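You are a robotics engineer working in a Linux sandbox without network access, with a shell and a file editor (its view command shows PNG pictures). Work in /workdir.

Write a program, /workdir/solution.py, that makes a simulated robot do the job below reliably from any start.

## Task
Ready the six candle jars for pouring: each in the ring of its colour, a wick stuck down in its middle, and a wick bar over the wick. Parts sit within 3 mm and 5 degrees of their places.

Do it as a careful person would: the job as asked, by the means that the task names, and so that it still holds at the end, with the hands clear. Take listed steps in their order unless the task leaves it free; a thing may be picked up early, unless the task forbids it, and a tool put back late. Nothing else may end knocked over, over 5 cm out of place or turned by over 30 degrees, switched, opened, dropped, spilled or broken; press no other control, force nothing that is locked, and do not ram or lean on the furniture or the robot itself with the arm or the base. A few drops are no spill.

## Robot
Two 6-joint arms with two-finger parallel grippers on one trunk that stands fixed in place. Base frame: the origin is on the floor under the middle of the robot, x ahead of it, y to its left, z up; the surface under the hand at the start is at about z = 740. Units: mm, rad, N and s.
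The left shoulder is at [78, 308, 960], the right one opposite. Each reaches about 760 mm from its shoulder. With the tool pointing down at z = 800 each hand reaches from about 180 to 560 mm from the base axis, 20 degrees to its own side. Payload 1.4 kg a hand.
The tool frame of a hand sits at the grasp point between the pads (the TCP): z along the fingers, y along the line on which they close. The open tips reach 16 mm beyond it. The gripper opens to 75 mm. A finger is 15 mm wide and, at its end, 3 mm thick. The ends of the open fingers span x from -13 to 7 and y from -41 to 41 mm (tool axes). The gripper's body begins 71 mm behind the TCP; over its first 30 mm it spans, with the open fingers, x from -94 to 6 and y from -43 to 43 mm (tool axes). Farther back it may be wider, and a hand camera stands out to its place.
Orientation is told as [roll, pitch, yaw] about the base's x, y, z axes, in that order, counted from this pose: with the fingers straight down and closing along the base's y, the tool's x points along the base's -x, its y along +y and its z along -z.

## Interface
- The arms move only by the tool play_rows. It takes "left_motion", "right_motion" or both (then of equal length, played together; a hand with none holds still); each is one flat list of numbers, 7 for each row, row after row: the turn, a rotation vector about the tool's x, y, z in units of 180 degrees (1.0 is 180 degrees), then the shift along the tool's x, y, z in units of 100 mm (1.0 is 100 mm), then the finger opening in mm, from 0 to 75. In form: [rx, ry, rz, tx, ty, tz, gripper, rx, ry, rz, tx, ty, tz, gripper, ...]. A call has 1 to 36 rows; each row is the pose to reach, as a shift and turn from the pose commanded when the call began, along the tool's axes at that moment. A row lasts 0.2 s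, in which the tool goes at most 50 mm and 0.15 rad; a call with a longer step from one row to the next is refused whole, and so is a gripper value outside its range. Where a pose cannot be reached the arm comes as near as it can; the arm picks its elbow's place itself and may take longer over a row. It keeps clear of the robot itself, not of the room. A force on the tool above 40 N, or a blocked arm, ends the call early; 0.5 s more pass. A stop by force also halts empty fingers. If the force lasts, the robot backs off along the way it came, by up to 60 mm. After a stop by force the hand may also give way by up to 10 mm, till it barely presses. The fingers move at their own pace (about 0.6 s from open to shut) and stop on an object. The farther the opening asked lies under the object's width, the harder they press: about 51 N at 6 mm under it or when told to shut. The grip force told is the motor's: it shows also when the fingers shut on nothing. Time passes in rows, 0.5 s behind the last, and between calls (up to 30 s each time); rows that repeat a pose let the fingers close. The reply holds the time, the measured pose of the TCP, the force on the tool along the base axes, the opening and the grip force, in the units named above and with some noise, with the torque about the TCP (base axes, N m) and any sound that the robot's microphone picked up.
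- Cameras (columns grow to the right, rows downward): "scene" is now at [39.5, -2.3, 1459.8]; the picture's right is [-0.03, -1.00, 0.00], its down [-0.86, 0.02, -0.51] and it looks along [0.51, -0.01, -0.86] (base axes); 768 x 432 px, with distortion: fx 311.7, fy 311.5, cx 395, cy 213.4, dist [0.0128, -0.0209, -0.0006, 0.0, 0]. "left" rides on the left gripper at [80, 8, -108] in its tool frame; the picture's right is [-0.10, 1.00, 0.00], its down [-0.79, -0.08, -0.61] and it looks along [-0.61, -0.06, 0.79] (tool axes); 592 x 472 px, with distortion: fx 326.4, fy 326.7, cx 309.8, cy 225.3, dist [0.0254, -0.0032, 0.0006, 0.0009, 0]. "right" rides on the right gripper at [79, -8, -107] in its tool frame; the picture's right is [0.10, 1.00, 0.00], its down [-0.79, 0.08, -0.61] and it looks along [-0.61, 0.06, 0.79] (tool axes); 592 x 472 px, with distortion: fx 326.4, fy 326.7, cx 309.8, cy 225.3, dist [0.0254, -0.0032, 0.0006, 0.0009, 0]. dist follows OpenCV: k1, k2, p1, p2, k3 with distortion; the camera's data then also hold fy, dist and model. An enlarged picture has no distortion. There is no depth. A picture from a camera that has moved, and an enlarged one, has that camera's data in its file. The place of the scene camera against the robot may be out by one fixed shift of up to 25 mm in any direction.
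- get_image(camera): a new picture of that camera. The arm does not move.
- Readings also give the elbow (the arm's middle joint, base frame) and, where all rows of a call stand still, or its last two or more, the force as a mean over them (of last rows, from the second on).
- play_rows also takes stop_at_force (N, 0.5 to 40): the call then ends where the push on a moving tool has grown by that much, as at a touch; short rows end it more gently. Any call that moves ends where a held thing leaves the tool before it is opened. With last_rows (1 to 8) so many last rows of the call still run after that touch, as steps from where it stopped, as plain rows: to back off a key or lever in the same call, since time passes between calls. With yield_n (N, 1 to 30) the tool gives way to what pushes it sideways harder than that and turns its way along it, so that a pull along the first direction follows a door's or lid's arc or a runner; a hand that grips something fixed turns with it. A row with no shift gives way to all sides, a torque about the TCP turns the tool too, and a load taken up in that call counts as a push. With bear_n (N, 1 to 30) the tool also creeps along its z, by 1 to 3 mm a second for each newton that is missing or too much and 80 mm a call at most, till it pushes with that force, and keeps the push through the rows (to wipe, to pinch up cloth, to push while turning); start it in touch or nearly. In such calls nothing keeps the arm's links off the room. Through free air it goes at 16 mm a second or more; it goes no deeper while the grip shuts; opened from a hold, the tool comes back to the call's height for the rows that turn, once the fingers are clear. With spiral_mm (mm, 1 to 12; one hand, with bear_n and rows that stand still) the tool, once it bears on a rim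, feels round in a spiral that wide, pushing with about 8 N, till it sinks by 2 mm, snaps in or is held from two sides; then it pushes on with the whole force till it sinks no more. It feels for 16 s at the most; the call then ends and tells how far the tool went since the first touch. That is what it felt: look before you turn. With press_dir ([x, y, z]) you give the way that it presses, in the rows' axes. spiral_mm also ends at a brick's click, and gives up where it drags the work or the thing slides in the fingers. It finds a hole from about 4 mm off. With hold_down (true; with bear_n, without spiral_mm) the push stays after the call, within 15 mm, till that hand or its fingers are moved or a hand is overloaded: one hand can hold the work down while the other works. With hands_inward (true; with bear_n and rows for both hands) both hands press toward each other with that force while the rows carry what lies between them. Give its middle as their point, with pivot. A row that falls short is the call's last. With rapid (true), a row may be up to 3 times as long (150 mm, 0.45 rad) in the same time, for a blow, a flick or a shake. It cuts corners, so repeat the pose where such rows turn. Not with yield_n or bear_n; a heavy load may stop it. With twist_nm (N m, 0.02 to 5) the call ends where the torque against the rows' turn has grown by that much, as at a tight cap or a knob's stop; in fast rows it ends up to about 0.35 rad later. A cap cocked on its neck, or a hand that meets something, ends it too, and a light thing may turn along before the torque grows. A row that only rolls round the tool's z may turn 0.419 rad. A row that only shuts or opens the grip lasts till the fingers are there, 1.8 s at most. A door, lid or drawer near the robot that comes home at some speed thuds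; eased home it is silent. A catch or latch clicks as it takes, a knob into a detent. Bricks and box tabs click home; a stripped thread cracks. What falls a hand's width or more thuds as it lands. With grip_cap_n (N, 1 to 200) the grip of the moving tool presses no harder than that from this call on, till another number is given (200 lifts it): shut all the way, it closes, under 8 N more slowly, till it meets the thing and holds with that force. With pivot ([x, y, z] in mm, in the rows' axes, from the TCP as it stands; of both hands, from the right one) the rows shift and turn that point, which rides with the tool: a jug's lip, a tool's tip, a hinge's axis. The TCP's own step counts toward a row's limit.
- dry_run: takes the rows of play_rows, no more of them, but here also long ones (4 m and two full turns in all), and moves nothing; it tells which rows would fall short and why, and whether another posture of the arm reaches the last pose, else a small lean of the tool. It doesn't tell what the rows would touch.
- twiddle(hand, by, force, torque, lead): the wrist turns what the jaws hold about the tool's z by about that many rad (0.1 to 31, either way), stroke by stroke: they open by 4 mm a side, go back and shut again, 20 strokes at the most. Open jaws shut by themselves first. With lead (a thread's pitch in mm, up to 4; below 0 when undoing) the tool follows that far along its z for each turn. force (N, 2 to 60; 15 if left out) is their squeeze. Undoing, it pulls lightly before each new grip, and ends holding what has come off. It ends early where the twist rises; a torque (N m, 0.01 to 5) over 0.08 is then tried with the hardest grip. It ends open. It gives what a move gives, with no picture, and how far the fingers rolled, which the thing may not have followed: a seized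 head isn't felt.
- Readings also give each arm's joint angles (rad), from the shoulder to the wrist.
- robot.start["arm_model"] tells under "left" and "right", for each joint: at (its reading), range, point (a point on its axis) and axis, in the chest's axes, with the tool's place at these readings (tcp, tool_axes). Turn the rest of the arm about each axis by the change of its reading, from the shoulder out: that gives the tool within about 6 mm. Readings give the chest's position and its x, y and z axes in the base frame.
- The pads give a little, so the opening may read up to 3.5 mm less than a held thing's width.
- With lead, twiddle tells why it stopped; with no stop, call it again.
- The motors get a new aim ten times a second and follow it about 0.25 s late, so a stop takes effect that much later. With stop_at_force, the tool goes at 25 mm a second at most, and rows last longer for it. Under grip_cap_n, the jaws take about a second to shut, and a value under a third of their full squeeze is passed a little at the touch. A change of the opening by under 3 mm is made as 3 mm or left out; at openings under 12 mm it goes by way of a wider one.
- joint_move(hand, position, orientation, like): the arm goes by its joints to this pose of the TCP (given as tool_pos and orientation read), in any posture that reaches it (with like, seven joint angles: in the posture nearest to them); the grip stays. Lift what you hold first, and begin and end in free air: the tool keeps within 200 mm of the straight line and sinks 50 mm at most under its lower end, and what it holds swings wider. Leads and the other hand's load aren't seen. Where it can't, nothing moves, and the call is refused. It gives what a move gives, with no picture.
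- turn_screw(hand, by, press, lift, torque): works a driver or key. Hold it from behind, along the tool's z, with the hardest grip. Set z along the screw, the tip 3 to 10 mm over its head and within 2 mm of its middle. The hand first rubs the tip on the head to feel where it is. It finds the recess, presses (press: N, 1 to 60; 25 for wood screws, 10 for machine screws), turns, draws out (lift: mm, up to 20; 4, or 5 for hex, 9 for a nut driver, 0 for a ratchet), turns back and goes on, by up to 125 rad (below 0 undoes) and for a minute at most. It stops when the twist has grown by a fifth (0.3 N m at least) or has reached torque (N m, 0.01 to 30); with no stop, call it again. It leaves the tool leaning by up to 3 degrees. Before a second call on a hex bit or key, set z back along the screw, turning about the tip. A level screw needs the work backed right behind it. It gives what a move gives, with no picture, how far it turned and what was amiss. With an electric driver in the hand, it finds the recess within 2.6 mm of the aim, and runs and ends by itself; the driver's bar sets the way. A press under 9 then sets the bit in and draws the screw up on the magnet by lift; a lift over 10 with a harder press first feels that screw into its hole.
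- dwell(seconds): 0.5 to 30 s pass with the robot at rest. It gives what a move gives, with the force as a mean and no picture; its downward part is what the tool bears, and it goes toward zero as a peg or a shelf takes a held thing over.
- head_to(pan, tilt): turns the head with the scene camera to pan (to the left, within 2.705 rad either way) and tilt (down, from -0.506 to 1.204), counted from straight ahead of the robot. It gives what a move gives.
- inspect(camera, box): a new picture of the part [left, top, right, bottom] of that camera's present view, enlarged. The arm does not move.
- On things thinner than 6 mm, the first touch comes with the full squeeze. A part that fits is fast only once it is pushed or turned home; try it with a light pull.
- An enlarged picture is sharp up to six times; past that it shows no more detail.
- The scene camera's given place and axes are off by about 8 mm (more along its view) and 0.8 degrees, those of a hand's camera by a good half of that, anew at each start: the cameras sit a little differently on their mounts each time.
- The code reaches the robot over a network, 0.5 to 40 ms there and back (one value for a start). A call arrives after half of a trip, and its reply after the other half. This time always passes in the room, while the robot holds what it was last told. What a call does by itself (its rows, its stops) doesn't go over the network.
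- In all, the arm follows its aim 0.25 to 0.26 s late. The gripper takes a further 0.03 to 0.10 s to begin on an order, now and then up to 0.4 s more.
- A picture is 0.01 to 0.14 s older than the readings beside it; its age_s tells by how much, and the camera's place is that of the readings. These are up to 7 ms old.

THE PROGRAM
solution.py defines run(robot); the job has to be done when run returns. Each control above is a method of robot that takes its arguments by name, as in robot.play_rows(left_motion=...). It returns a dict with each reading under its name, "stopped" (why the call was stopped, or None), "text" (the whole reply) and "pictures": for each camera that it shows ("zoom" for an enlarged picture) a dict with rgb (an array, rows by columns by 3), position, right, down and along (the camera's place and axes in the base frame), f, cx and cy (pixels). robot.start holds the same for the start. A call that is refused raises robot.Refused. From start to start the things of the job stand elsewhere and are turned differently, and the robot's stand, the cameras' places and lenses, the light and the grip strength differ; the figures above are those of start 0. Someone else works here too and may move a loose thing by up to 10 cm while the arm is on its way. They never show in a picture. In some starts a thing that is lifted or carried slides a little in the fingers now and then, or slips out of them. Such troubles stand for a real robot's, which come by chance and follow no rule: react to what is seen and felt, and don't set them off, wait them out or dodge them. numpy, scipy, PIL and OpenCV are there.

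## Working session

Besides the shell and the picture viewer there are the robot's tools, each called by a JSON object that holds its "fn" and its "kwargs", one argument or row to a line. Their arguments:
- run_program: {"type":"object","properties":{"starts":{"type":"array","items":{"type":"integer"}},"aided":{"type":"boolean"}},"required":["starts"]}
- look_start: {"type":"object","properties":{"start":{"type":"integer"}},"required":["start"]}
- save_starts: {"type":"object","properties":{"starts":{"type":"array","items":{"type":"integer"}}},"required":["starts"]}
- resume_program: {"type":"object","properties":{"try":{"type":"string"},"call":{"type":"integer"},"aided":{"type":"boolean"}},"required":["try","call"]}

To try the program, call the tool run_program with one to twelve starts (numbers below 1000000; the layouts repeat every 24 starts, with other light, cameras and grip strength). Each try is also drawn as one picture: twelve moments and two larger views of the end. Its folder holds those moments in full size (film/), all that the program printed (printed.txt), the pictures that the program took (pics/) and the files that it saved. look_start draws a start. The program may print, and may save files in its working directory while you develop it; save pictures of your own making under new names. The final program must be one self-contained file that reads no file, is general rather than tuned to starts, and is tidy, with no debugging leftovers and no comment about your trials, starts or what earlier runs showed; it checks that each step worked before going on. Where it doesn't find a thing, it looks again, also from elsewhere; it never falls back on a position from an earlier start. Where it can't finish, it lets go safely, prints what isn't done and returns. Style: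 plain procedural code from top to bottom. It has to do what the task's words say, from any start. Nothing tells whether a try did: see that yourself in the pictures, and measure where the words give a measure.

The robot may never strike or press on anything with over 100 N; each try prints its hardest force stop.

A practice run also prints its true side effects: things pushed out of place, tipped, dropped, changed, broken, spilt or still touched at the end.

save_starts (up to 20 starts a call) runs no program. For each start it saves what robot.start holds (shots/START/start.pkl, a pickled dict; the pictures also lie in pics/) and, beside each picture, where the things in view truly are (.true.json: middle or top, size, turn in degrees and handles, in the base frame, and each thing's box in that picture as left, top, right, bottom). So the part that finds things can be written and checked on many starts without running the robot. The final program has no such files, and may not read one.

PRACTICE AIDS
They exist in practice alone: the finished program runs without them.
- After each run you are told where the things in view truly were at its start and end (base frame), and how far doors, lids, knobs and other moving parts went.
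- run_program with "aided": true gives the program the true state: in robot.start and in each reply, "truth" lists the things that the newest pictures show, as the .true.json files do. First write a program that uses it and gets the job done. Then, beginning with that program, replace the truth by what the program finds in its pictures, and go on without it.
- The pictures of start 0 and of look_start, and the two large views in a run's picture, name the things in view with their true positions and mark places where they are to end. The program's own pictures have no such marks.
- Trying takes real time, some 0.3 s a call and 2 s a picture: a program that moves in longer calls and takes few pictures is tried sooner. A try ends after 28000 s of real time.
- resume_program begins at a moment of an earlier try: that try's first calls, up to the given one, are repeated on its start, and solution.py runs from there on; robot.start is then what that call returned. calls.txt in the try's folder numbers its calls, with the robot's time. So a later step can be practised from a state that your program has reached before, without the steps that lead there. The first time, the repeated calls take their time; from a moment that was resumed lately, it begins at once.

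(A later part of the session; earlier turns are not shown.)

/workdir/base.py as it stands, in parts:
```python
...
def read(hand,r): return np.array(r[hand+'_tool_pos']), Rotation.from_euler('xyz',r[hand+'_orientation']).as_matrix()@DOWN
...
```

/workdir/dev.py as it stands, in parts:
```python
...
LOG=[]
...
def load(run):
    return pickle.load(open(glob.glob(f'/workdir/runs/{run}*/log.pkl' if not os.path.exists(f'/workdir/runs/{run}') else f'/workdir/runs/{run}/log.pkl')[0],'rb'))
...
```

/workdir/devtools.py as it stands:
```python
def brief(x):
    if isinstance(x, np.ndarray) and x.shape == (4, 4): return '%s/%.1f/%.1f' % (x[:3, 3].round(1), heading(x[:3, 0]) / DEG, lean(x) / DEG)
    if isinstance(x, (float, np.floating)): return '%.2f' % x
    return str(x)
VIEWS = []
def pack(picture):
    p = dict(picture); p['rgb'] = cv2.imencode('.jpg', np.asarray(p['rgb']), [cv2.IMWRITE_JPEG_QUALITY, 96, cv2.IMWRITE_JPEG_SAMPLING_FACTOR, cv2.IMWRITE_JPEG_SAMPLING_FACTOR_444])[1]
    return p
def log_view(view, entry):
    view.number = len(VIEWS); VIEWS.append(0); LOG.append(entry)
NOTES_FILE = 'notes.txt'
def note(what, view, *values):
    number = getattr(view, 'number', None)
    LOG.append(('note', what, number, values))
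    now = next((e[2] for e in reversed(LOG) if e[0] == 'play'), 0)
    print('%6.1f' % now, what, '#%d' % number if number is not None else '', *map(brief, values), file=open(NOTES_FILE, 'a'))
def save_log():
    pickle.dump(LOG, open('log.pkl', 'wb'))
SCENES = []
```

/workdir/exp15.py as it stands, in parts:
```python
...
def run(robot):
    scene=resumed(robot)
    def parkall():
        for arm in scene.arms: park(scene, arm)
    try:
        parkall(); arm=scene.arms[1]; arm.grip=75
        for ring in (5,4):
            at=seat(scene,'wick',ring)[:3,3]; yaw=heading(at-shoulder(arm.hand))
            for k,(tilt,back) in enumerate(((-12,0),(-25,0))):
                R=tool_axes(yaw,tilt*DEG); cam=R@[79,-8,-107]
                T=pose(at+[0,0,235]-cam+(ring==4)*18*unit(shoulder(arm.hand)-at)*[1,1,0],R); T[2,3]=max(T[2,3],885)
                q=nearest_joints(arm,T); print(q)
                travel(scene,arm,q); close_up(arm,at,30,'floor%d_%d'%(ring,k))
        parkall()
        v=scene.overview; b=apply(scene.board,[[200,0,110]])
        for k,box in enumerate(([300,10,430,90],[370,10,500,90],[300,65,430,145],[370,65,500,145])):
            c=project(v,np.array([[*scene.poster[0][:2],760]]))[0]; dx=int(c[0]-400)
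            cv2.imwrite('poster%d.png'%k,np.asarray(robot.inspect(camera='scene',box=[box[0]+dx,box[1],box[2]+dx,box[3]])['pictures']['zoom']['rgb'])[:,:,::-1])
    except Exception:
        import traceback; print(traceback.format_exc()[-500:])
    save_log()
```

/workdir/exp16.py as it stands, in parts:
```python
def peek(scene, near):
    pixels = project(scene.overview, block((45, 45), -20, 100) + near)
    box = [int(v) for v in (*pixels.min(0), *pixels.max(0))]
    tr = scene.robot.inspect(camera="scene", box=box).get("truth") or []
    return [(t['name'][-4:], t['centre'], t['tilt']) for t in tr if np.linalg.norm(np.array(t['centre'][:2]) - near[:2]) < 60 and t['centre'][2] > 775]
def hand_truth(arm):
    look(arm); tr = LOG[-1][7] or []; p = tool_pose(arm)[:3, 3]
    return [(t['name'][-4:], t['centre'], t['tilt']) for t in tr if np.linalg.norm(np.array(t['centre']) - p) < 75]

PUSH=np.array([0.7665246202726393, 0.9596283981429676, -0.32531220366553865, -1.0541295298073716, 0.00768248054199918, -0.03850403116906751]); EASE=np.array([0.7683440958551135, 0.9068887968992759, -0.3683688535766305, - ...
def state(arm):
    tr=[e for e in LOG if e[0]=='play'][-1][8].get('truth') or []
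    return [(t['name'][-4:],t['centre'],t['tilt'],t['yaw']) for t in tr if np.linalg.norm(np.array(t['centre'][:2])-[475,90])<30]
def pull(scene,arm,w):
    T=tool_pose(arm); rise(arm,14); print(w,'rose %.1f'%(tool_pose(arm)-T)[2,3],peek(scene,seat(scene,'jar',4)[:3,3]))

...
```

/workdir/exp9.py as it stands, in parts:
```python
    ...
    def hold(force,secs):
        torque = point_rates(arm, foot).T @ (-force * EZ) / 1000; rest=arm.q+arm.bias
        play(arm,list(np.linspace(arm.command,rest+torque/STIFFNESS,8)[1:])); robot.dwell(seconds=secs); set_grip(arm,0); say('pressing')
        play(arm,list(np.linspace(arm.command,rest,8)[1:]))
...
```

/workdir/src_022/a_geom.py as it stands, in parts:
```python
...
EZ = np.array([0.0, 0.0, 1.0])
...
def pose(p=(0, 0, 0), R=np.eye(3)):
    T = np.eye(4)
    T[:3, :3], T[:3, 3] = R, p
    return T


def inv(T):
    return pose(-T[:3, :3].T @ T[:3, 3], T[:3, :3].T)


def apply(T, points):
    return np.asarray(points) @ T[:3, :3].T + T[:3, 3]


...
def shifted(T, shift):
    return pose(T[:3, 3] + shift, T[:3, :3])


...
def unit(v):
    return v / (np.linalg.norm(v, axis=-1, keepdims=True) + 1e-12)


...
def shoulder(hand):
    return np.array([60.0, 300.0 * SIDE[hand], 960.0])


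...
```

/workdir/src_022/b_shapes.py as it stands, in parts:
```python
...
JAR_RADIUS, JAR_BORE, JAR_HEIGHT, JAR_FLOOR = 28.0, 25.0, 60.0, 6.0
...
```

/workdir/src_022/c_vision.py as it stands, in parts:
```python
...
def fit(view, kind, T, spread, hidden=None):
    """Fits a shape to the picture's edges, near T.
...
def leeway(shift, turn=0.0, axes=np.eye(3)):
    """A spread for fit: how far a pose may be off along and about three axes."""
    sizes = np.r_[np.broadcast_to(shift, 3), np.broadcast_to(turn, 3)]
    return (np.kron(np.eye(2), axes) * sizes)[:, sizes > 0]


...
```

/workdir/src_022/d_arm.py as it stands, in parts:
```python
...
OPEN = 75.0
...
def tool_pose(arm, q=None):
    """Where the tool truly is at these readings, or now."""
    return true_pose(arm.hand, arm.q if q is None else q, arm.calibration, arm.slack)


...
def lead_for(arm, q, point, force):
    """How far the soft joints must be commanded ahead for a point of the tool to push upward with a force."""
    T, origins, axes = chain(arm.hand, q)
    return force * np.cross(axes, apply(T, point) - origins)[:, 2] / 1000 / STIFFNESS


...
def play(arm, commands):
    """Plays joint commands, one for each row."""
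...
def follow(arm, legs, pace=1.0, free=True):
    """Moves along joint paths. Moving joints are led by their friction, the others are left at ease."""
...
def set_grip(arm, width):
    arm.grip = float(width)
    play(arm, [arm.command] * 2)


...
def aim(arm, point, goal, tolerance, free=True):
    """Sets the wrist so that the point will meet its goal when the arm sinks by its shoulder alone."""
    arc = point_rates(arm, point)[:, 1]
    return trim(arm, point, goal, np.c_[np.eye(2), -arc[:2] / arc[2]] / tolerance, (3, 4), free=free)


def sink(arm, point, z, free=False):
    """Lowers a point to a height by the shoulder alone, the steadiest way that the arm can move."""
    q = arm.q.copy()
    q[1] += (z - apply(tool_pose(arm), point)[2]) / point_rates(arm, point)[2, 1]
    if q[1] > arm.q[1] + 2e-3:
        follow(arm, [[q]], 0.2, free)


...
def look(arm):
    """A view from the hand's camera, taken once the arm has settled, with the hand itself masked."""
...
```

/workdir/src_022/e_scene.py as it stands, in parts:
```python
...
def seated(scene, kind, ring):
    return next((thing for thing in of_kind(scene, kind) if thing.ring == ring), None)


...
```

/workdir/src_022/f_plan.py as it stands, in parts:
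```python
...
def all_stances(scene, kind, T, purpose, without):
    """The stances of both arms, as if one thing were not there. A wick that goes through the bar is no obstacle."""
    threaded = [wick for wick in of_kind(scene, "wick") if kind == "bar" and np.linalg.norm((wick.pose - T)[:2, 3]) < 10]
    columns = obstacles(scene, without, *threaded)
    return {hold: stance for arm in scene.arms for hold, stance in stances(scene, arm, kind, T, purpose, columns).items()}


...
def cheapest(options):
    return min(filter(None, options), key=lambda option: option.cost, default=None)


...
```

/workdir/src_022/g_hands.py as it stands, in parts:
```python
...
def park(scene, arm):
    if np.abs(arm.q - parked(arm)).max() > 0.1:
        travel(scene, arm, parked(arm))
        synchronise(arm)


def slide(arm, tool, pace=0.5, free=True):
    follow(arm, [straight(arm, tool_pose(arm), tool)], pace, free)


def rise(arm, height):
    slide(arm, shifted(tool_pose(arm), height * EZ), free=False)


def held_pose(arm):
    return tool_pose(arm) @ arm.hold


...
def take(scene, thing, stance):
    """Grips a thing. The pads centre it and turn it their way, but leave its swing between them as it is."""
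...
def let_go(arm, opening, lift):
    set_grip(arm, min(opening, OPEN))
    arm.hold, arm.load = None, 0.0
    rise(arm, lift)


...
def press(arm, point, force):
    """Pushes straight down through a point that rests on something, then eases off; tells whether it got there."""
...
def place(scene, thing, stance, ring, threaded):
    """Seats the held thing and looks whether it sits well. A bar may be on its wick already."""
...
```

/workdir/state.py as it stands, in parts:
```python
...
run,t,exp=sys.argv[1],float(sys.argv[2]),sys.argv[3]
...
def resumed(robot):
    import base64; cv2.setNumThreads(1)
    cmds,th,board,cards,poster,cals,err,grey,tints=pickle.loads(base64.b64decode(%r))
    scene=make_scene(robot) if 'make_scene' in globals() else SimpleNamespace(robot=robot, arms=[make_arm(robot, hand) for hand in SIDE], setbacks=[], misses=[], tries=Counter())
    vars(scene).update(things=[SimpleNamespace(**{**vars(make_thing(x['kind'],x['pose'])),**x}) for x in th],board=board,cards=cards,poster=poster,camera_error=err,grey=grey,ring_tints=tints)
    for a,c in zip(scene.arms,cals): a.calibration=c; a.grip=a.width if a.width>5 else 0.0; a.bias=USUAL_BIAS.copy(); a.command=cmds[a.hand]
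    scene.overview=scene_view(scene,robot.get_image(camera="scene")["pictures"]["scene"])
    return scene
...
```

```bash
cd /workdir && cat exp16h.py > exp16.py && cat >> exp16.py <<'E'
def run(robot):
    scene=resumed(robot); arm=scene.arms[1]
    play(arm, list(np.linspace(arm.command, PUSH, 7)[1:]) + [PUSH] * 5); print(arm.force,arm.width,state(arm))
    play(arm, np.linspace(PUSH, EASE, 5)[1:]); print(arm.force,arm.width,state(arm))
    pull(scene,arm,'after press')
E
python3 state.py 022_start8 583.9 exp16.py
```

```text
1910 lines
```

{"fn": "resume_program", "kwargs": {
  "try": "022_start8",
  "call": 474,
  "aided": true
}}

```text
start 8: the program ran to its end; ended at 590 s after 5 calls; force stops 0; side effects: cd wick5 is still touched; picture: runs/030_start8/film.png
truly, at the start (base frame, mm): candle jar middle [350.0, 164.0, 770.0], turned 35.0 degrees; tabbed wick middle [366.0, -114.0, 789.0], turned -91.0 degrees; wick bar middle [626.0, -79.0, 747.0], turned 3.0 degrees; candle jar middle [731.0, 427.0, 770.0], turned 100.0 degrees; tabbed wick middle [364.0, -174.0, 789.0], turned -91.0 degrees; wick bar middle [539.0, -140.0, 747.0], turned -170.0 degrees; candle jar middle [448.0, 484.0, 770.0], turned -110.0 degrees; tabbed wick middle [363.0, -234.0, 789.0], turned -91.0 degrees; wick bar middle [515.0, -251.0, 747.0], turned -22.0 degrees; candle jar middle [675.0, 289.0, 770.0], turned 66.0 degrees; tabbed wick middle [426.0, -115.0, 789.0], turned -91.0 degrees; wick bar middle [652.0, -249.0, 747.0], turned -9.0 degrees; candle jar middle [315.0, 335.0, 770.0], turned -158.0 degrees; tabbed wick middle [424.0, -175.0, 789.0], turned -91.0 degrees; wick bar middle [548.0, -318.0, 747.0], turned 157.0 degrees; candle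 jar middle [615.0, 397.0, 770.0], turned 128.0 degrees
truly, at the end (base frame, mm): candle jar middle [567.0, 90.0, 782.0], turned 37.0 degrees; tabbed wick middle [570.0, 178.0, 803.0], turned -53.0 degrees; candle jar middle [475.0, 90.0, 782.0], turned 79.0 degrees; tabbed wick middle [568.0, 89.0, 802.0], turned -44.0 degrees; wick bar middle [539.0, -140.0, 747.0], turned -170.0 degrees; candle jar middle [566.0, 182.0, 783.0], turned -147.0 degrees; tabbed wick middle [566.0, -1.0, 802.0], turned -73.0 degrees; candle jar middle [475.0, -3.0, 782.0], turned 17.0 degrees; tabbed wick middle [475.0, 181.0, 802.0], turned -59.0 degrees; candle jar middle [475.0, 182.0, 782.0], turned 180.0 degrees; candle jar middle [566.0, -2.0, 782.0], turned 74.0 degrees; tabbed wick middle [474.0, 91.0, 811.0], turned -58.0 degrees; wick bar middle [746.0, -289.0, 747.0], turned -139.0 degrees; wick plate middle [393.0, -175.0, 742.0], turned -91.0 degrees; leaflet middle [825.0, -2.0, 873.0], turned -91.0 degrees
[ 4.   4.6 10.5] 1.5 [(' jar', [475.0, 90.0, 782.0], 0, 79.0), ('wick', [475.0, 92.0, 802.0], 0, -58.0)]
[6.1 4.8 4.6] 1.5 [(' jar', [475.0, 90.0, 782.0], 0, 79.0), ('wick', [475.0, 92.0, 802.0], 0, -58.0)]
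after press rose 9.9 [(' jar', [475.0, 90.0, 782.0], 0), ('wick', [474.0, 91.0, 810.0], 0)]
```

```bash
cd /workdir && cat exp16h.py > exp16.py && cat >> exp16.py <<'E'
def run(robot):
    scene=resumed(robot); arm=scene.arms[1]; T=tool_pose(arm)
    play(arm, list(np.linspace(arm.command, PUSH, 7)[1:]) + [PUSH] * 5); print(arm.force,arm.width,state(arm))
    play(arm, np.linspace(PUSH, EASE, 5)[1:]); print(arm.force,arm.width,state(arm))
    for wait in (1,25):
        set_grip(arm,16); rise(arm,30); robot.dwell(seconds=wait); print(state(arm))
        slide(arm,T); set_grip(arm,0); print(state(arm))
        pull(scene,arm,'after release and %d s'%wait)
        slide(arm,shifted(T,-1*EZ),.3,False); print(state(arm))
E
python3 state.py 022_start8 583.9 exp16.py
```

```text
1914 lines
```

{"fn": "resume_program", "kwargs": {
  "try": "022_start8",
  "call": 474,
  "aided": true
}}

```text
start 8: the program ran to its end; ended at 632 s after 19 calls; force stops 0; side effects: cd wick5 is still touched; picture: runs/031_start8/film.png
truly, at the start (base frame, mm): candle jar middle [350.0, 164.0, 770.0], turned 35.0 degrees; tabbed wick middle [366.0, -114.0, 789.0], turned -91.0 degrees; wick bar middle [626.0, -79.0, 747.0], turned 3.0 degrees; candle jar middle [731.0, 427.0, 770.0], turned 100.0 degrees; tabbed wick middle [364.0, -174.0, 789.0], turned -91.0 degrees; wick bar middle [539.0, -140.0, 747.0], turned -170.0 degrees; candle jar middle [448.0, 484.0, 770.0], turned -110.0 degrees; tabbed wick middle [363.0, -234.0, 789.0], turned -91.0 degrees; wick bar middle [515.0, -251.0, 747.0], turned -22.0 degrees; candle jar middle [675.0, 289.0, 770.0], turned 66.0 degrees; tabbed wick middle [426.0, -115.0, 789.0], turned -91.0 degrees; wick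 bar middle [652.0, -249.0, 747.0], turned -9.0 degrees; candle jar middle [315.0, 335.0, 770.0], turned -158.0 degrees; tabbed wick middle [424.0, -175.0, 789.0], turned -91.0 degrees; wick bar middle [548.0, -318.0, 747.0], turned 157.0 degrees; candle jar middle [615.0, 397.0, 770.0], turned 128.0 degrees
truly, at the end (base frame, mm): candle jar middle [567.0, 90.0, 782.0], turned 37.0 degrees; tabbed wick middle [570.0, 178.0, 803.0], turned -53.0 degrees; candle jar middle [474.0, 90.0, 783.0], turned 79.0 degrees; tabbed wick middle [568.0, 89.0, 802.0], turned -44.0 degrees; wick bar middle [539.0, -140.0, 747.0], turned -170.0 degrees; candle jar middle [566.0, 182.0, 783.0], turned -147.0 degrees; tabbed wick middle [566.0, -1.0, 802.0], turned -73.0 degrees; candle jar middle [475.0, -3.0, 782.0], turned 17.0 degrees; tabbed wick middle [475.0, 181.0, 802.0], turned -59.0 degrees; candle jar middle [475.0, 182.0, 782.0], turned 180.0 degrees; candle jar middle [566.0, -2.0, 782.0], turned 74.0 degrees; tabbed wick middle [478.0, 94.0, 803.0], turned -59.0 degrees; wick bar middle [746.0, -289.0, 747.0], turned -139.0 degrees; wick plate middle [393.0, -175.0, 742.0], turned -91.0 degrees; leaflet middle [825.0, -2.0, 873.0], turned -91.0 degrees
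[-0.4  0.6  9.4] 1.5 [(' jar', [475.0, 90.0, 782.0], 0, 79.0), ('wick', [475.0, 92.0, 802.0], 0, -58.0)]
[6.2 4.9 4.5] 1.5 [(' jar', [475.0, 90.0, 782.0], 0, 79.0), ('wick', [475.0, 92.0, 802.0], 0, -58.0)]
[(' jar', [475.0, 90.0, 782.0], 0, 79.0), ('wick', [475.0, 92.0, 802.0], 0, -58.0)]
[(' jar', [475.0, 90.0, 782.0], 0, 79.0), ('wick', [475.0, 92.0, 802.0], 0, -58.0)]
after release and 1 s rose 6.1 [(' jar', [473.0, 88.0, 787.0], 1), ('wick', [473.0, 90.0, 806.0], 1)]
[(' jar', [474.0, 90.0, 783.0], 2, 79.0), ('wick', [475.0, 92.0, 803.0], 0, -58.0)]
[(' jar', [474.0, 90.0, 783.0], 2, 79.0), ('wick', [477.0, 93.0, 803.0], 2, -58.0)]
[(' jar', [474.0, 90.0, 783.0], 2, 79.0), ('wick', [477.0, 93.0, 803.0], 2, -59.0)]
after release and 25 s rose 9.4 [(' jar', [474.0, 89.0, 783.0], 2), ('wick', [476.0, 93.0, 810.0], 3)]
[(' jar', [474.0, 90.0, 783.0], 2, 79.0), ('wick', [478.0, 94.0, 803.0], 2, -59.0)]
```

```bash
cd /workdir && cat >> exp16h.py <<'E'
def test(scene,arm,T,w):
    set_grip(arm,16); rise(arm,30); a=state(arm)
    slide(arm,T); set_grip(arm,0); pull(scene,arm,'%s %s ->'%(w,a[-1][1:3]))
E
cat exp16h.py > exp16.py && cat >> exp16.py <<'E'
def run(robot):
    scene=resumed(robot); arm=scene.arms[1]; T=tool_pose(arm)
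    test(scene,arm,T,'no press')
E
python3 state.py 022_start8 583.9 exp16.py
```

```text
1911 lines
```

{"fn": "resume_program", "kwargs": {
  "try": "022_start8",
  "call": 474,
  "aided": true
}}

```text
start 8: the program ran to its end; ended at 591 s after 7 calls; force stops 0; side effects: cd wick5 is still touched; picture: runs/032_start8/film.png
truly, at the start (base frame, mm): candle jar middle [350.0, 164.0, 770.0], turned 35.0 degrees; tabbed wick middle [366.0, -114.0, 789.0], turned -91.0 degrees; wick bar middle [626.0, -79.0, 747.0], turned 3.0 degrees; candle jar middle [731.0, 427.0, 770.0], turned 100.0 degrees; tabbed wick middle [364.0, -174.0, 789.0], turned -91.0 degrees; wick bar middle [539.0, -140.0, 747.0], turned -170.0 degrees; candle jar middle [448.0, 484.0, 770.0], turned -110.0 degrees; tabbed wick middle [363.0, -234.0, 789.0], turned -91.0 degrees; wick bar middle [515.0, -251.0, 747.0], turned -22.0 degrees; candle jar middle [675.0, 289.0, 770.0], turned 66.0 degrees; tabbed wick middle [426.0, -115.0, 789.0], turned -91.0 degrees; wick bar middle [652.0, -249.0, 747.0], turned -9.0 degrees; candle jar middle [315.0, 335.0, 770.0], turned -158.0 degrees; tabbed wick middle [424.0, -175.0, 789.0], turned -91.0 degrees; wick bar middle [548.0, -318.0, 747.0], turned 157.0 degrees; candle jar middle [615.0, 397.0, 770.0], turned 128.0 degrees
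truly, at the end (base frame, mm): candle jar middle [567.0, 90.0, 782.0], turned 37.0 degrees; tabbed wick middle [570.0, 178.0, 803.0], turned -53.0 degrees; candle jar middle [474.0, 90.0, 782.0], turned 79.0 degrees; tabbed wick middle [568.0, 89.0, 802.0], turned -44.0 degrees; wick bar middle [539.0, -140.0, 747.0], turned -170.0 degrees; candle jar middle [566.0, 182.0, 783.0], turned -147.0 degrees; tabbed wick middle [566.0, -1.0, 802.0], turned -73.0 degrees; candle jar middle [475.0, -3.0, 782.0], turned 17.0 degrees; tabbed wick middle [475.0, 181.0, 802.0], turned -59.0 degrees; candle jar middle [475.0, 182.0, 782.0], turned 180.0 degrees; candle jar middle [566.0, -2.0, 782.0], turned 74.0 degrees; tabbed wick middle [475.0, 92.0, 811.0], turned -59.0 degrees; wick bar middle [746.0, -289.0, 747.0], turned -139.0 degrees; wick plate middle [393.0, -175.0, 742.0], turned -91.0 degrees; leaflet middle [825.0, -2.0, 873.0], turned -91.0 degrees
no press ([475.0, 92.0, 802.0], 0) -> rose 10.8 [(' jar', [474.0, 90.0, 782.0], 0), ('wick', [475.0, 92.0, 811.0], 0)]
```

```bash
cd /workdir && cat exp16h.py > exp16.py && cat >> exp16.py <<'E'
def run(robot):
    scene=resumed(robot); arm=scene.arms[1]; T=tool_pose(arm)
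    for force in (14,6,10,10,18):
        arm.hold=inv(tool_pose(arm))@pose(tool_pose(arm)[:3,3]-69*EZ); foot=arm.hold[:3,3]
        press(arm,foot,force); F=[e[3][1] for e in LOG if e[0]=='note' and e[1] in('press','eased')][-2:]
        test(scene,arm,T,'force %d %s %s'%(force,F[0],F[1]))
        slide(arm,shifted(T,-1.5*EZ),.3,False); slide(arm,shifted(T,[0,7,-1]),.3,False); slide(arm,shifted(T,[0,-7,-1]),.3,False)
        slide(arm,shifted(T,8*EZ)); s=state(arm); print('   up',s)
        set_grip(arm,0)
        goal=apply(T,foot)+[0,-1.5,0]; aim(arm,foot,goal,0.5); sink(arm,foot,goal[2]-2); print('   down',state(arm))
E
python3 state.py 022_start8 583.9 exp16.py
```

```text
1918 lines
```

{"fn": "resume_program", "kwargs": {
  "try": "022_start8",
  "call": 474,
  "aided": true
}}

```text
start 8: the program ran to its end; ended at 690 s after 93 calls; force stops 0; side effects: cd wick5 is still touched; picture: runs/033_start8/film.png
truly, at the start (base frame, mm): candle jar middle [350.0, 164.0, 770.0], turned 35.0 degrees; tabbed wick middle [366.0, -114.0, 789.0], turned -91.0 degrees; wick bar middle [626.0, -79.0, 747.0], turned 3.0 degrees; candle jar middle [731.0, 427.0, 770.0], turned 100.0 degrees; tabbed wick middle [364.0, -174.0, 789.0], turned -91.0 degrees; wick bar middle [539.0, -140.0, 747.0], turned -170.0 degrees; candle jar middle [448.0, 484.0, 770.0], turned -110.0 degrees; tabbed wick middle [363.0, -234.0, 789.0], turned -91.0 degrees; wick bar middle [515.0, -251.0, 747.0], turned -22.0 degrees; candle jar middle [675.0, 289.0, 770.0], turned 66.0 degrees; tabbed wick middle [426.0, -115.0, 789.0], turned -91.0 degrees; wick bar middle [652.0, -249.0, 747.0], turned -9.0 degrees; candle jar middle [315.0, 335.0, 770.0], turned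 -158.0 degrees; tabbed wick middle [424.0, -175.0, 789.0], turned -91.0 degrees; wick bar middle [548.0, -318.0, 747.0], turned 157.0 degrees; candle jar middle [615.0, 397.0, 770.0], turned 128.0 degrees
truly, at the end (base frame, mm): candle jar middle [567.0, 90.0, 782.0], turned 37.0 degrees; tabbed wick middle [570.0, 178.0, 803.0], turned -53.0 degrees; candle jar middle [474.0, 89.0, 782.0], turned 78.0 degrees; tabbed wick middle [568.0, 89.0, 802.0], turned -44.0 degrees; wick bar middle [539.0, -140.0, 747.0], turned -170.0 degrees; candle jar middle [566.0, 182.0, 783.0], turned -147.0 degrees; candle jar middle [475.0, -3.0, 782.0], turned 17.0 degrees; tabbed wick middle [475.0, 181.0, 802.0], turned -59.0 degrees; candle jar middle [475.0, 182.0, 782.0], turned 180.0 degrees; candle jar middle [566.0, -2.0, 782.0], turned 74.0 degrees; tabbed wick middle [477.0, 91.0, 807.0], turned -60.0 degrees; wick bar middle [746.0, -289.0, 747.0], turned -139.0 degrees; wick plate middle [393.0, -175.0, 742.0], turned -91.0 degrees; leaflet middle [825.0, -2.0, 873.0], turned -91.0 degrees
force 14 [ 3.2  3.7 13.7] [1.9 0.3 2.6] ([475.0, 92.0, 802.0], 0) -> rose 9.4 [(' jar', [475.0, 90.0, 782.0], 0), ('wick', [474.0, 91.0, 810.0], 0)]
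   up [(' jar', [475.0, 90.0, 782.0], 0, 78.0), ('wick', [477.0, 91.0, 811.0], 1, -59.0)]
   down [(' jar', [475.0, 90.0, 782.0], 0, 78.0), ('wick', [476.0, 91.0, 802.0], 0, -59.0)]
force 6 [0.5 0.1 5.7] [2.1 3.  1.2] ([476.0, 90.0, 802.0], 0) -> rose 8.9 [(' jar', [475.0, 90.0, 782.0], 0), ('wick', [474.0, 89.0, 809.0], 1)]
   up [(' jar', [475.0, 90.0, 782.0], 0, 78.0), ('wick', [477.0, 90.0, 812.0], 1, -59.0)]
   down [(' jar', [475.0, 90.0, 782.0], 0, 78.0), ('wick', [476.0, 91.0, 802.0], 0, -59.0)]
force 10 [ 3.   3.2 10. ] [4.9 4.5 3.3] ([476.0, 91.0, 802.0], 0) -> rose 9.9 [(' jar', [475.0, 90.0, 782.0], 0), ('wick', [476.0, 90.0, 810.0], 1)]
   up [(' jar', [475.0, 90.0, 782.0], 0, 78.0), ('wick', [477.0, 92.0, 812.0], 1, -58.0)]
   down [(' jar', [475.0, 90.0, 782.0], 0, 78.0), ('wick', [477.0, 91.0, 802.0], 0, -59.0)]
force 10 [2.8 2.7 9.6] [-2.5 -2.   1.5] ([477.0, 90.0, 802.0], 0) -> rose 9.8 [(' jar', [474.0, 89.0, 782.0], 0), ('wick', [476.0, 90.0, 810.0], 1)]
   up [(' jar', [474.0, 89.0, 782.0], 0, 78.0), ('wick', [480.0, 91.0, 811.0], 1, -59.0)]
   down [(' jar', [474.0, 89.0, 782.0], 0, 78.0), ('wick', [477.0, 91.0, 802.0], 1, -59.0)]
force 18 [ 1.1  1.6 17.4] [-1.6 -1.1  2.9] ([477.0, 90.0, 802.0], 0) -> rose 9.4 [(' jar', [474.0, 89.0, 782.0], 0), ('wick', [477.0, 88.0, 813.0], 0)]
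   up [(' jar', [474.0, 89.0, 782.0], 0, 78.0), ('wick', [480.0, 92.0, 817.0], 2, -60.0)]
   down [(' jar', [474.0, 89.0, 782.0], 0, 78.0), ('wick', [477.0, 91.0, 807.0], 1, -60.0)]
```

```bash
cd /workdir && cat > t43.py <<'E'
from dev import *
for run in sorted(x.split('/')[1] for x in glob.glob('runs/022_*/log.pkl')+glob.glob('runs/026_*/log.pkl')):
    L=load(run); last={}; ring=None; out=[]
    for i,e in enumerate(L):
        if e[0]!='note': continue
        w,v=e[1],e[3]
        if w=='MOVE': ring=v[2]; retake=v[0]=='wick' and v[1][2,3]>750
        if w=='grip' and v[0]=='wick' and retake and ring in last: out.append('RETAKE(%s)'%last[ring])
        if w=='press': p=v[1][2]
        if w=='eased':
            last[ring]='%.0f>%.1f'%(p,v[1][2]); out.append(last[ring])
    print(run,*out)
E
python3 t43.py
```

```text
022_start10 8>0.2 10>0.5 12>2.3 9>0.6 10>1.2 9>0.5
022_start12 12>1.4 RETAKE(12>1.4) 10>1.5 9>4.5 8>0.6 10>2.2 RETAKE(10>2.2) 8>4.0 10>1.4 9>1.0 RETAKE(8>0.6) 10>1.0
022_start16 9>2.2
022_start19 10>3.0 9>0.9 9>1.5 10>1.0 8>1.0 9>2.5
022_start2 9>1.4 10>3.1 11>2.0 RETAKE(11>2.0) 10>2.6 8>2.1 9>0.2 8>2.2
022_start20 9>1.6 10>1.0 9>0.5 8>0.9 9>1.9
022_start4 10>3.2 10>2.1 9>2.7 9>1.4 10>2.6 8>0.5 RETAKE(10>3.2) 11>3.2 RETAKE(10>2.6) 8>1.7
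022_start5 9>0.8 10>1.2 12>1.8 8>1.4 9>2.0 8>2.0 RETAKE(9>2.0) 10>0.2 RETAKE(10>0.2) 10>2.5
022_start6 10>1.6 10>1.5 8>2.3 9>1.8 9>1.2 9>4.4 RETAKE(10>1.6) 10>2.0
022_start7 8>4.4
022_start8 10>-0.1 11>1.0 RETAKE(11>1.0) 10>1.3 9>1.7 9>3.8 10>4.5 RETAKE(10>4.5) 8>2.6 RETAKE(8>2.6) 11>2.5 RETAKE(11>2.5) RETAKE(11>2.5) 10>1.2 11>0.6
022_start9 12>2.0 10>0.8 9>1.2 RETAKE(9>1.2) 10>2.0 RETAKE(10>2.0) 10>2.7 RETAKE(10>2.7) 8>0.3 9>1.6 9>2.2
026_start0 8>2.6 3>-0.1 15>1.0
026_start1 11>0.3 6>-0.9 12>6.1
026_start11
026_start3 10>2.0 4>-0.5 13>0.9
```

```bash
cd /workdir && cat exp16h.py > exp16.py && cat >> exp16.py <<'E'
def run(robot):
    scene=resumed(robot); arm=scene.arms[1]; T=tool_pose(arm)
    for force,rest in ((9,5),(5,5),(10,4),(7,7),(12,6),(3.5,3.5)):
        arm.hold=inv(tool_pose(arm))@pose(tool_pose(arm)[:3,3]-69*EZ); foot=arm.hold[:3,3]
        pushing=arm.q+arm.bias+lead_for(arm,arm.q,foot,-force)
        play(arm, list(np.linspace(arm.command, pushing, 7)[1:]) + [pushing] * 5); F=arm.force
        if rest<force: play(arm, np.linspace(pushing, pushing + (1-rest/force) * (arm.q + arm.bias - pushing), 5)[1:])
        F2=arm.force; A=tool_pose(arm); set_grip(arm,16); d=(tool_pose(arm)-A)[:3,3]
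        test(scene,arm,T,'force %d %s %s plunge %s'%(force,F,F2,d))
        slide(arm,shifted(T,-1.5*EZ),.3,False); slide(arm,shifted(T,[0,7,-1]),.3,False); slide(arm,shifted(T,[0,-7,-1]),.3,False)
        slide(arm,shifted(T,8*EZ)); s=state(arm); print('   up',[x[1:3] for x in s],end='')
        goal=apply(T,foot)+[-1,-1.5,0]; aim(arm,foot,goal,0.5); sink(arm,foot,goal[2]-2); print('   down',[x[1:3] for x in state(arm)])
E
python3 state.py 022_start8 583.9 exp16.py
```

```text
1920 lines
```

{"fn": "resume_program", "kwargs": {
  "try": "022_start8",
  "call": 474,
  "aided": true
}}

```text
start 8: the program crashed; ended at 625 s after 34 calls; force stops 0; side effects: none; picture: runs/034_start8/film.png
truly, at the start (base frame, mm): candle jar middle [350.0, 164.0, 770.0], turned 35.0 degrees; tabbed wick middle [366.0, -114.0, 789.0], turned -91.0 degrees; wick bar middle [626.0, -79.0, 747.0], turned 3.0 degrees; candle jar middle [731.0, 427.0, 770.0], turned 100.0 degrees; tabbed wick middle [364.0, -174.0, 789.0], turned -91.0 degrees; wick bar middle [539.0, -140.0, 747.0], turned -170.0 degrees; candle jar middle [448.0, 484.0, 770.0], turned -110.0 degrees; tabbed wick middle [363.0, -234.0, 789.0], turned -91.0 degrees; wick bar middle [515.0, -251.0, 747.0], turned -22.0 degrees; candle jar middle [675.0, 289.0, 770.0], turned 66.0 degrees; tabbed wick middle [426.0, -115.0, 789.0], turned -91.0 degrees; wick bar middle [652.0, -249.0, 747.0], turned -9.0 degrees; candle jar middle [315.0, 335.0, 770.0], turned -158.0 degrees; tabbed wick middle [424.0, -175.0, 789.0], turned -91.0 degrees; wick bar middle [548.0, -318.0, 747.0], turned 157.0 degrees; candle jar middle [615.0, 397.0, 770.0], turned 128.0 degrees
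truly, at the end (base frame, mm): candle jar middle [567.0, 90.0, 782.0], turned 37.0 degrees; tabbed wick middle [570.0, 178.0, 803.0], turned -53.0 degrees; candle jar middle [474.0, 90.0, 782.0], turned 80.0 degrees; tabbed wick middle [568.0, 89.0, 802.0], turned -44.0 degrees; wick bar middle [539.0, -140.0, 747.0], turned -170.0 degrees; candle jar middle [566.0, 182.0, 783.0], turned -147.0 degrees; candle jar middle [475.0, -3.0, 782.0], turned 17.0 degrees; tabbed wick middle [475.0, 181.0, 802.0], turned -59.0 degrees; candle jar middle [475.0, 182.0, 782.0], turned 180.0 degrees; candle jar middle [566.0, -2.0, 782.0], turned 74.0 degrees; tabbed wick middle [473.0, 89.0, 802.0], turned -57.0 degrees; wick bar middle [746.0, -289.0, 747.0], turned -139.0 degrees; wick plate middle [393.0, -175.0, 742.0], turned -91.0 degrees; leaflet middle [825.0, -2.0, 873.0], turned -91.0 degrees
force 9 [1.8 2.2 8.6] [ 1.  -0.1  6. ] plunge [ -8.72  -8.89 -13.28] ([473.0, 91.0, 802.0], 0) -> rose 8.0 [(' jar', [473.0, 90.0, 782.0], 0), ('wick', [472.0, 90.0, 808.0], 1)]
   up [([473.0, 89.0, 782.0], 0), ([475.0, 92.0, 812.0], 1)]   down [([473.0, 89.0, 782.0], 0), ([474.0, 90.0, 804.0], 0)]
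force 5 [1.9 2.4 3.8] [1.9 2.4 3.8] plunge [-7.42 -7.34 -7.46] ([473.0, 89.0, 802.0], 0) -> rose 9.1 [(' jar', [473.0, 89.0, 782.0], 0), ('wick', [471.0, 88.0, 809.0], 1)]
   up [([474.0, 90.0, 782.0], 0), ([474.0, 90.0, 811.0], 0)]   down [([474.0, 90.0, 782.0], 0), ([472.0, 88.0, 802.0], 1)]
Traceback (most recent call last):
  File "solution.py", line 1916, in run
    F2=arm.force; A=tool_pose(arm); set_grip(arm,16); d=(tool_pose(arm)-A)[:3,3]
                                    ~~~~~~~~^^^^^^^^
  File "solution.py", line 649, in set_grip
    play(arm, [arm.command] * 2)
    ~~~~^^^^^^^^^^^^^^^^^^^^^^^^
  File "solution.py", line 607, in play
    raise Trouble(reply["stopped"] or "the %s arm fell short" % arm.hand)
<run_path>.Trouble: the right arm fell short
```

```bash
cd /workdir && cat >> exp16h.py <<'E'
def tilt_test(scene,ring,w):
    for arm in scene.arms: park(scene, arm)
    jar=seated(scene,'jar',ring); at=jar.pose[:3,3].copy(); before=peek(scene,at)
    scene.things=[t for t in scene.things if not (t.kind=='wick' and t.ring==ring)]
    stance = cheapest(all_stances(scene, 'jar', jar.pose, 'place', jar).values()); stance.opening = OPEN; arm = stance.arm
    take(scene, jar, stance); rise(arm, 60)
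    slide(arm, shifted(tool_pose(arm), 60 * EZ + 60 * unit((shoulder(arm.hand) - at) * [1, 1, 0])))
    q = arm.q.copy(); q2 = q.copy(); q2[4] = 1.25 * (1 if q[4] <= 0 else -1) * 1.0
    follow(arm, [[q2]], 0.5); follow(arm, [[q]], 0.5); v=look(arm)
    T=held_pose(arm); seen=fit(v,'wick end',shifted(T,JAR_FLOOR*EZ),leeway((2,2,0)))
    print(w,before,'-> after tilt',hand_truth(arm),'support in the middle %.2f'%seen.support)
    return stance,jar
E
cat exp16h.py > exp16.py && cat >> exp16.py <<'E'
def run(robot):
    scene=resumed(robot); arm=scene.arms[1]; T=tool_pose(arm)
    scene.things=[t for t in scene.things if not(t.kind=='wick' and t.ring is None and abs(t.pose[1,3]+236)<10)]
    arm.hold=inv(tool_pose(arm))@pose(tool_pose(arm)[:3,3]-69*EZ); foot=arm.hold[:3,3]
    press(arm,foot,14); print([e[3][1] for e in LOG if e[0]=='note' and e[1] in('press','eased')][-2:])
    let_go(arm,16,64); tilt_test(scene,4,'press 14')
E
python3 state.py 022_start8 583.9 exp16.py
```

```text
1926 lines
```

{"fn": "resume_program", "kwargs": {
  "try": "022_start8",
  "call": 474,
  "aided": true
}}

```text
start 8: the program crashed; ended at 590 s after 5 calls; force stops 0; side effects: none; picture: runs/035_start8/film.png
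truly, at the start (base frame, mm): candle jar middle [350.0, 164.0, 770.0], turned 35.0 degrees; tabbed wick middle [366.0, -114.0, 789.0], turned -91.0 degrees; wick bar middle [626.0, -79.0, 747.0], turned 3.0 degrees; candle jar middle [731.0, 427.0, 770.0], turned 100.0 degrees; tabbed wick middle [364.0, -174.0, 789.0], turned -91.0 degrees; wick bar middle [539.0, -140.0, 747.0], turned -170.0 degrees; candle jar middle [448.0, 484.0, 770.0], turned -110.0 degrees; tabbed wick middle [363.0, -234.0, 789.0], turned -91.0 degrees; wick bar middle [515.0, -251.0, 747.0], turned -22.0 degrees; candle jar middle [675.0, 289.0, 770.0], turned 66.0 degrees; tabbed wick middle [426.0, -115.0, 789.0], turned -91.0 degrees; wick bar middle [652.0, -249.0, 747.0], turned -9.0 degrees; candle jar middle [315.0, 335.0, 770.0], turned -158.0 degrees; tabbed wick middle [424.0, -175.0, 789.0], turned -91.0 degrees; wick bar middle [548.0, -318.0, 747.0], turned 157.0 degrees; candle jar middle [615.0, 397.0, 770.0], turned 128.0 degrees
truly, at the end (base frame, mm): candle jar middle [567.0, 90.0, 782.0], turned 37.0 degrees; tabbed wick middle [570.0, 178.0, 803.0], turned -53.0 degrees; candle jar middle [475.0, 90.0, 782.0], turned 79.0 degrees; tabbed wick middle [568.0, 89.0, 802.0], turned -44.0 degrees; wick bar middle [539.0, -140.0, 747.0], turned -170.0 degrees; candle jar middle [566.0, 182.0, 783.0], turned -147.0 degrees; candle jar middle [475.0, -3.0, 782.0], turned 17.0 degrees; tabbed wick middle [475.0, 181.0, 802.0], turned -59.0 degrees; candle jar middle [475.0, 182.0, 782.0], turned 180.0 degrees; candle jar middle [566.0, -2.0, 782.0], turned 74.0 degrees; tabbed wick middle [475.0, 92.0, 802.0], turned -58.0 degrees; wick bar middle [746.0, -289.0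, 747.0], turned -139.0 degrees; wick plate middle [393.0, -175.0, 742.0], turned -91.0 degrees; leaflet middle [825.0, -2.0, 873.0], turned -91.0 degrees
[array([ 3.2,  3.7, 13.7]), array([-7.4, -8.6,  2.3])]
Traceback (most recent call last):
  File "solution.py", line 1926, in run
    let_go(arm,16,64); tilt_test(scene,4,'press 14')
    ~~~~~~^^^^^^^^^^^
  File "solution.py", line 1545, in let_go
    set_grip(arm, min(opening, OPEN))
    ~~~~~~~~^^^^^^^^^^^^^^^^^^^^^^^^^
  File "solution.py", line 649, in set_grip
    play(arm, [arm.command] * 2)
    ~~~~^^^^^^^^^^^^^^^^^^^^^^^^
  File "solution.py", line 607, in play
    raise Trouble(reply["stopped"] or "the %s arm fell short" % arm.hand)
<run_path>.Trouble: the right arm fell short
```

```bash
cd /workdir && python3 - <<'E'
import pickle,numpy as np
c=dict(pickle.load(open('/workdir/v/cmds.pkl','rb'))); print(c[583.9],c[586.6],c[588.0])
E
cat exp16h.py > exp16.py && cat >> exp16.py <<'E'
def run(robot):
    scene=resumed(robot); arm=scene.arms[1]; T=tool_pose(arm)
    scene.things=[t for t in scene.things if not(t.kind=='wick' and t.ring is None and abs(t.pose[1,3]+236)<10)]
    arm.hold=inv(tool_pose(arm))@pose(tool_pose(arm)[:3,3]-69*EZ); foot=arm.hold[:3,3]
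    press(arm,foot,14); print([e[3][1] for e in LOG if e[0]=='note' and e[1] in('press','eased')][-2:])
    try: set_grip(arm,16)
    except Trouble: print([l for e in LOG if e[0]=='play' for l in e[8]['text'].splitlines() if 'reach' in l])
    let_go(arm,16,64); tilt_test(scene,4,'press 14')
E
python3 state.py 022_start8 583.9 exp16.py
```

```text
[ 0.76559864  0.90593633 -0.36894295 -1.16077609  0.01260617 -0.04153866] [ 0.76652462  0.9596284  -0.3253122  -1.05412953  0.00768248 -0.03850403] [ 0.7683441   0.9068888  -0.36836885 -1.14303032  0.01298175 -0.04115281]
1928 lines
```

{"fn": "resume_program", "kwargs": {
  "try": "022_start8",
  "call": 474,
  "aided": true
}}

```text
start 8: the program ran to its end; ended at 622 s after 24 calls; force stops 0; side effects: cd jar1 is still touched; picture: runs/036_start8/film.png
truly, at the start (base frame, mm): candle jar middle [350.0, 164.0, 770.0], turned 35.0 degrees; tabbed wick middle [366.0, -114.0, 789.0], turned -91.0 degrees; wick bar middle [626.0, -79.0, 747.0], turned 3.0 degrees; candle jar middle [731.0, 427.0, 770.0], turned 100.0 degrees; tabbed wick middle [364.0, -174.0, 789.0], turned -91.0 degrees; wick bar middle [539.0, -140.0, 747.0], turned -170.0 degrees; candle jar middle [448.0, 484.0, 770.0], turned -110.0 degrees; tabbed wick middle [363.0, -234.0, 789.0], turned -91.0 degrees; wick bar middle [515.0, -251.0, 747.0], turned -22.0 degrees; candle jar middle [675.0, 289.0, 770.0], turned 66.0 degrees; tabbed wick middle [426.0, -115.0, 789.0], turned -91.0 degrees; wick bar middle [652.0, -249.0, 747.0], turned -9.0 degrees; candle jar middle [315.0, 335.0, 770.0], turned -158.0 degrees; tabbed wick middle [424.0, -175.0, 789.0], turned -91.0 degrees; wick bar middle [548.0, -318.0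, 747.0], turned 157.0 degrees; candle jar middle [615.0, 397.0, 770.0], turned 128.0 degrees
truly, at the end (base frame, mm): candle jar middle [567.0, 90.0, 782.0], turned 37.0 degrees; tabbed wick middle [570.0, 178.0, 803.0], turned -53.0 degrees; wick bar middle [626.0, -79.0, 747.0], turned 3.0 degrees; candle jar middle [422.0, 120.0, 888.0], turned 79.0 degrees; tabbed wick middle [568.0, 89.0, 802.0], turned -44.0 degrees; wick bar middle [539.0, -140.0, 747.0], turned -170.0 degrees; candle jar middle [566.0, 182.0, 783.0], turned -147.0 degrees; tabbed wick middle [566.0, -1.0, 802.0], turned -73.0 degrees; wick bar middle [515.0, -251.0, 747.0], turned -22.0 degrees; candle jar middle [475.0, -3.0, 782.0], turned 17.0 degrees; tabbed wick middle [475.0, 181.0, 802.0], turned -59.0 degrees; wick bar middle [652.0, -249.0, 747.0], turned -9.0 degrees; candle jar middle [475.0, 182.0, 782.0], turned 180.0 degrees; tabbed wick middle [423.0, -176.0, 789.0], turned -91.0 degrees; wick bar middle [548.0, -318.0, 747.0], turned 157.0 degrees; candle jar middle [566.0, -2.0, 782.0], turned 74.0 degrees
[array([-0.7,  0.3, 12.8]), array([ 1.3, -0.1,  2.4])]
press 14 [(' jar', [475.0, 90.0, 782.0], 0), ('wick', [475.0, 92.0, 802.0], 0)] -> after tilt [(' jar', [422.0, 120.0, 888.0], 1), ('wick', [423.0, 121.0, 908.0], 1)] support in the middle 0.86
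```

```bash
cd /workdir && cat exp16h.py > exp16.py && cat >> exp16.py <<'E'
def run(robot):
    scene=resumed(robot); arm=scene.arms[1]; T=tool_pose(arm)
    scene.things=[t for t in scene.things if not(t.kind=='wick' and t.ring is None and abs(t.pose[1,3]+236)<10)]
    let_go(arm,16,64); tilt_test(scene,4,'no press')
E
python3 state.py 022_start8 583.9 exp16.py; grep -h -i "reach" runs/035_start8/calls.txt | head
```

```text
1924 lines
```

{"fn": "resume_program", "kwargs": {
  "try": "022_start8",
  "call": 474,
  "aided": true
}}

```text
start 8: the program ran to its end; ended at 618 s after 21 calls; force stops 0; side effects: cd jar1 is still touched; picture: runs/037_start8/film.png
truly, at the start (base frame, mm): candle jar middle [350.0, 164.0, 770.0], turned 35.0 degrees; tabbed wick middle [366.0, -114.0, 789.0], turned -91.0 degrees; wick bar middle [626.0, -79.0, 747.0], turned 3.0 degrees; candle jar middle [731.0, 427.0, 770.0], turned 100.0 degrees; tabbed wick middle [364.0, -174.0, 789.0], turned -91.0 degrees; wick bar middle [539.0, -140.0, 747.0], turned -170.0 degrees; candle jar middle [448.0, 484.0, 770.0], turned -110.0 degrees; tabbed wick middle [363.0, -234.0, 789.0], turned -91.0 degrees; wick bar middle [515.0, -251.0, 747.0], turned -22.0 degrees; candle jar middle [675.0, 289.0, 770.0], turned 66.0 degrees; tabbed wick middle [426.0, -115.0, 789.0], turned -91.0 degrees; wick bar middle [652.0, -249.0, 747.0], turned -9.0 degrees; candle jar middle [315.0, 335.0, 770.0], turned -158.0 degrees; tabbed wick middle [424.0, -175.0, 789.0], turned -91.0 degrees; wick bar middle [548.0, -318.0, 747.0], turned 157.0 degrees; candle jar middle [615.0, 397.0, 770.0], turned 128.0 degrees
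truly, at the end (base frame, mm): candle jar middle [567.0, 90.0, 782.0], turned 37.0 degrees; tabbed wick middle [570.0, 178.0, 803.0], turned -53.0 degrees; wick bar middle [626.0, -79.0, 747.0], turned 3.0 degrees; candle jar middle [423.0, 120.0, 891.0], turned 80.0 degrees; tabbed wick middle [568.0, 89.0, 802.0], turned -44.0 degrees; wick bar middle [539.0, -140.0, 747.0], turned -170.0 degrees; candle jar middle [566.0, 182.0, 783.0], turned -147.0 degrees; tabbed wick middle [566.0, -1.0, 802.0], turned -73.0 degrees; wick bar middle [515.0, -251.0, 747.0], turned -22.0 degrees; candle jar middle [475.0, -3.0, 782.0], turned 17.0 degrees; tabbed wick middle [475.0, 181.0, 802.0], turned -59.0 degrees; wick bar middle [652.0, -249.0, 747.0], turned -9.0 degrees; candle jar middle [475.0, 182.0, 782.0], turned 180.0 degrees; tabbed wick middle [423.0, -176.0, 789.0], turned -91.0 degrees; wick bar middle [548.0, -318.0, 747.0], turned 157.0 degrees; candle jar middle [566.0, -2.0, 782.0], turned 74.0 degrees
no press [(' jar', [475.0, 90.0, 782.0], 0), ('wick', [475.0, 92.0, 802.0], 0)] -> after tilt [(' jar', [423.0, 120.0, 891.0], 1), ('wick', [415.0, 108.0, 911.0], 1)] support in the middle 0.50
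```

```bash
cd /workdir && cat >> exp16h.py <<'E'
def tilt_and_back(scene,ring,w):
    stance,jar=tilt_test(scene,ring,w)
    try: place(scene,jar,stance,ring,False)
    except Trouble as t: print(t)
E
cat exp16h.py > exp16.py && cat >> exp16.py <<'E'
def run(robot):
    scene=resumed(robot); arm=scene.arms[1]; T=tool_pose(arm)
    scene.things=[t for t in scene.things if not(t.kind=='wick' and t.ring is None and abs(t.pose[1,3]+236)<10)]
    arm.hold=inv(tool_pose(arm))@pose(tool_pose(arm)[:3,3]-69*EZ); foot=arm.hold[:3,3]
    goal=apply(T,foot)+[0,-2,0]
    for k in range(4):
        rise(arm,9); aim(arm,foot,goal,0.4); sink(arm,foot,goal[2]-2)
        if np.linalg.norm((held_pose(arm)[:3,3]-goal)[:2])<0.7: break
    press(arm,foot,12); print([e[3][1] for e in LOG if e[0]=='note' and e[1] in('press','eased')][-2:])
    let_go(arm,16,64)
    for ring in (4,3,1,2): tilt_and_back(scene,ring,'ring %d'%ring)
E
python3 state.py 022_start8 583.9 exp16.py
```

```text
1935 lines
```

{"fn": "resume_program", "kwargs": {
  "try": "022_start8",
  "call": 474,
  "aided": true
}}

```text
start 8: the program crashed; ended at 595 s after 9 calls; force stops 0; side effects: none; picture: runs/038_start8/film.png
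truly, at the start (base frame, mm): candle jar middle [350.0, 164.0, 770.0], turned 35.0 degrees; tabbed wick middle [366.0, -114.0, 789.0], turned -91.0 degrees; wick bar middle [626.0, -79.0, 747.0], turned 3.0 degrees; candle jar middle [731.0, 427.0, 770.0], turned 100.0 degrees; tabbed wick middle [364.0, -174.0, 789.0], turned -91.0 degrees; wick bar middle [539.0, -140.0, 747.0], turned -170.0 degrees; candle jar middle [448.0, 484.0, 770.0], turned -110.0 degrees; tabbed wick middle [363.0, -234.0, 789.0], turned -91.0 degrees; wick bar middle [515.0, -251.0, 747.0], turned -22.0 degrees; candle jar middle [675.0, 289.0, 770.0], turned 66.0 degrees; tabbed wick middle [426.0, -115.0, 789.0], turned -91.0 degrees; wick bar middle [652.0, -249.0, 747.0], turned -9.0 degrees; candle jar middle [315.0, 335.0, 770.0], turned -158.0 degrees; tabbed wick middle [424.0, -175.0, 789.0], turned -91.0 degrees; wick bar middle [548.0, -318.0, 747.0], turned 157.0 degrees; candle jar middle [615.0, 397.0, 770.0], turned 128.0 degrees
truly, at the end (base frame, mm): candle jar middle [567.0, 90.0, 782.0], turned 37.0 degrees; tabbed wick middle [570.0, 178.0, 803.0], turned -53.0 degrees; candle jar middle [475.0, 90.0, 782.0], turned 79.0 degrees; tabbed wick middle [568.0, 89.0, 802.0], turned -44.0 degrees; wick bar middle [539.0, -140.0, 747.0], turned -170.0 degrees; candle jar middle [566.0, 182.0, 783.0], turned -147.0 degrees; wick bar middle [515.0, -251.0, 747.0], turned -22.0 degrees; candle jar middle [475.0, -3.0, 782.0], turned 17.0 degrees; tabbed wick middle [475.0, 181.0, 802.0], turned -59.0 degrees; candle jar middle [475.0, 182.0, 782.0], turned 180.0 degrees; candle jar middle [566.0, -2.0, 782.0], turned 74.0 degrees; tabbed wick middle [476.0, 91.0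, 802.0], turned -58.0 degrees; wick bar middle [746.0, -289.0, 747.0], turned -139.0 degrees; wick plate middle [393.0, -175.0, 742.0], turned -91.0 degrees; leaflet middle [825.0, -2.0, 873.0], turned -91.0 degrees
[array([-2.1, -1.6, 10.8]), array([-6.1, -7.4,  0.8])]
Traceback (most recent call last):
  File "solution.py", line 1934, in run
    let_go(arm,16,64)
    ~~~~~~^^^^^^^^^^^
  File "solution.py", line 1545, in let_go
    set_grip(arm, min(opening, OPEN))
    ~~~~~~~~^^^^^^^^^^^^^^^^^^^^^^^^^
  File "solution.py", line 649, in set_grip
    play(arm, [arm.command] * 2)
    ~~~~^^^^^^^^^^^^^^^^^^^^^^^^
  File "solution.py", line 607, in play
    raise Trouble(reply["stopped"] or "the %s arm fell short" % arm.hand)
<run_path>.Trouble: the right arm fell short
```

```bash
cd /workdir && cat >> exp16h.py <<'E'
plain_play=play
def play(arm,commands):
    try: plain_play(arm,commands)
    except Trouble as t:
        e=[e for e in LOG if e[0]=='play'][-1]; print('TROUBLE',t,e[3],e[4],[l for l in e[8]['text'].splitlines() if 'reach' in l or 'stopped' in l])
E
python3 - <<'E'
s=open('/workdir/exp16.py').read(); open('/workdir/exp16.py','w').write(open('/workdir/exp16h.py').read()+s[s.index('def run(robot)'):]+'    save_log()\n')
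E
python3 state.py 022_start8 583.9 exp16.py
```

```text
1941 lines
```

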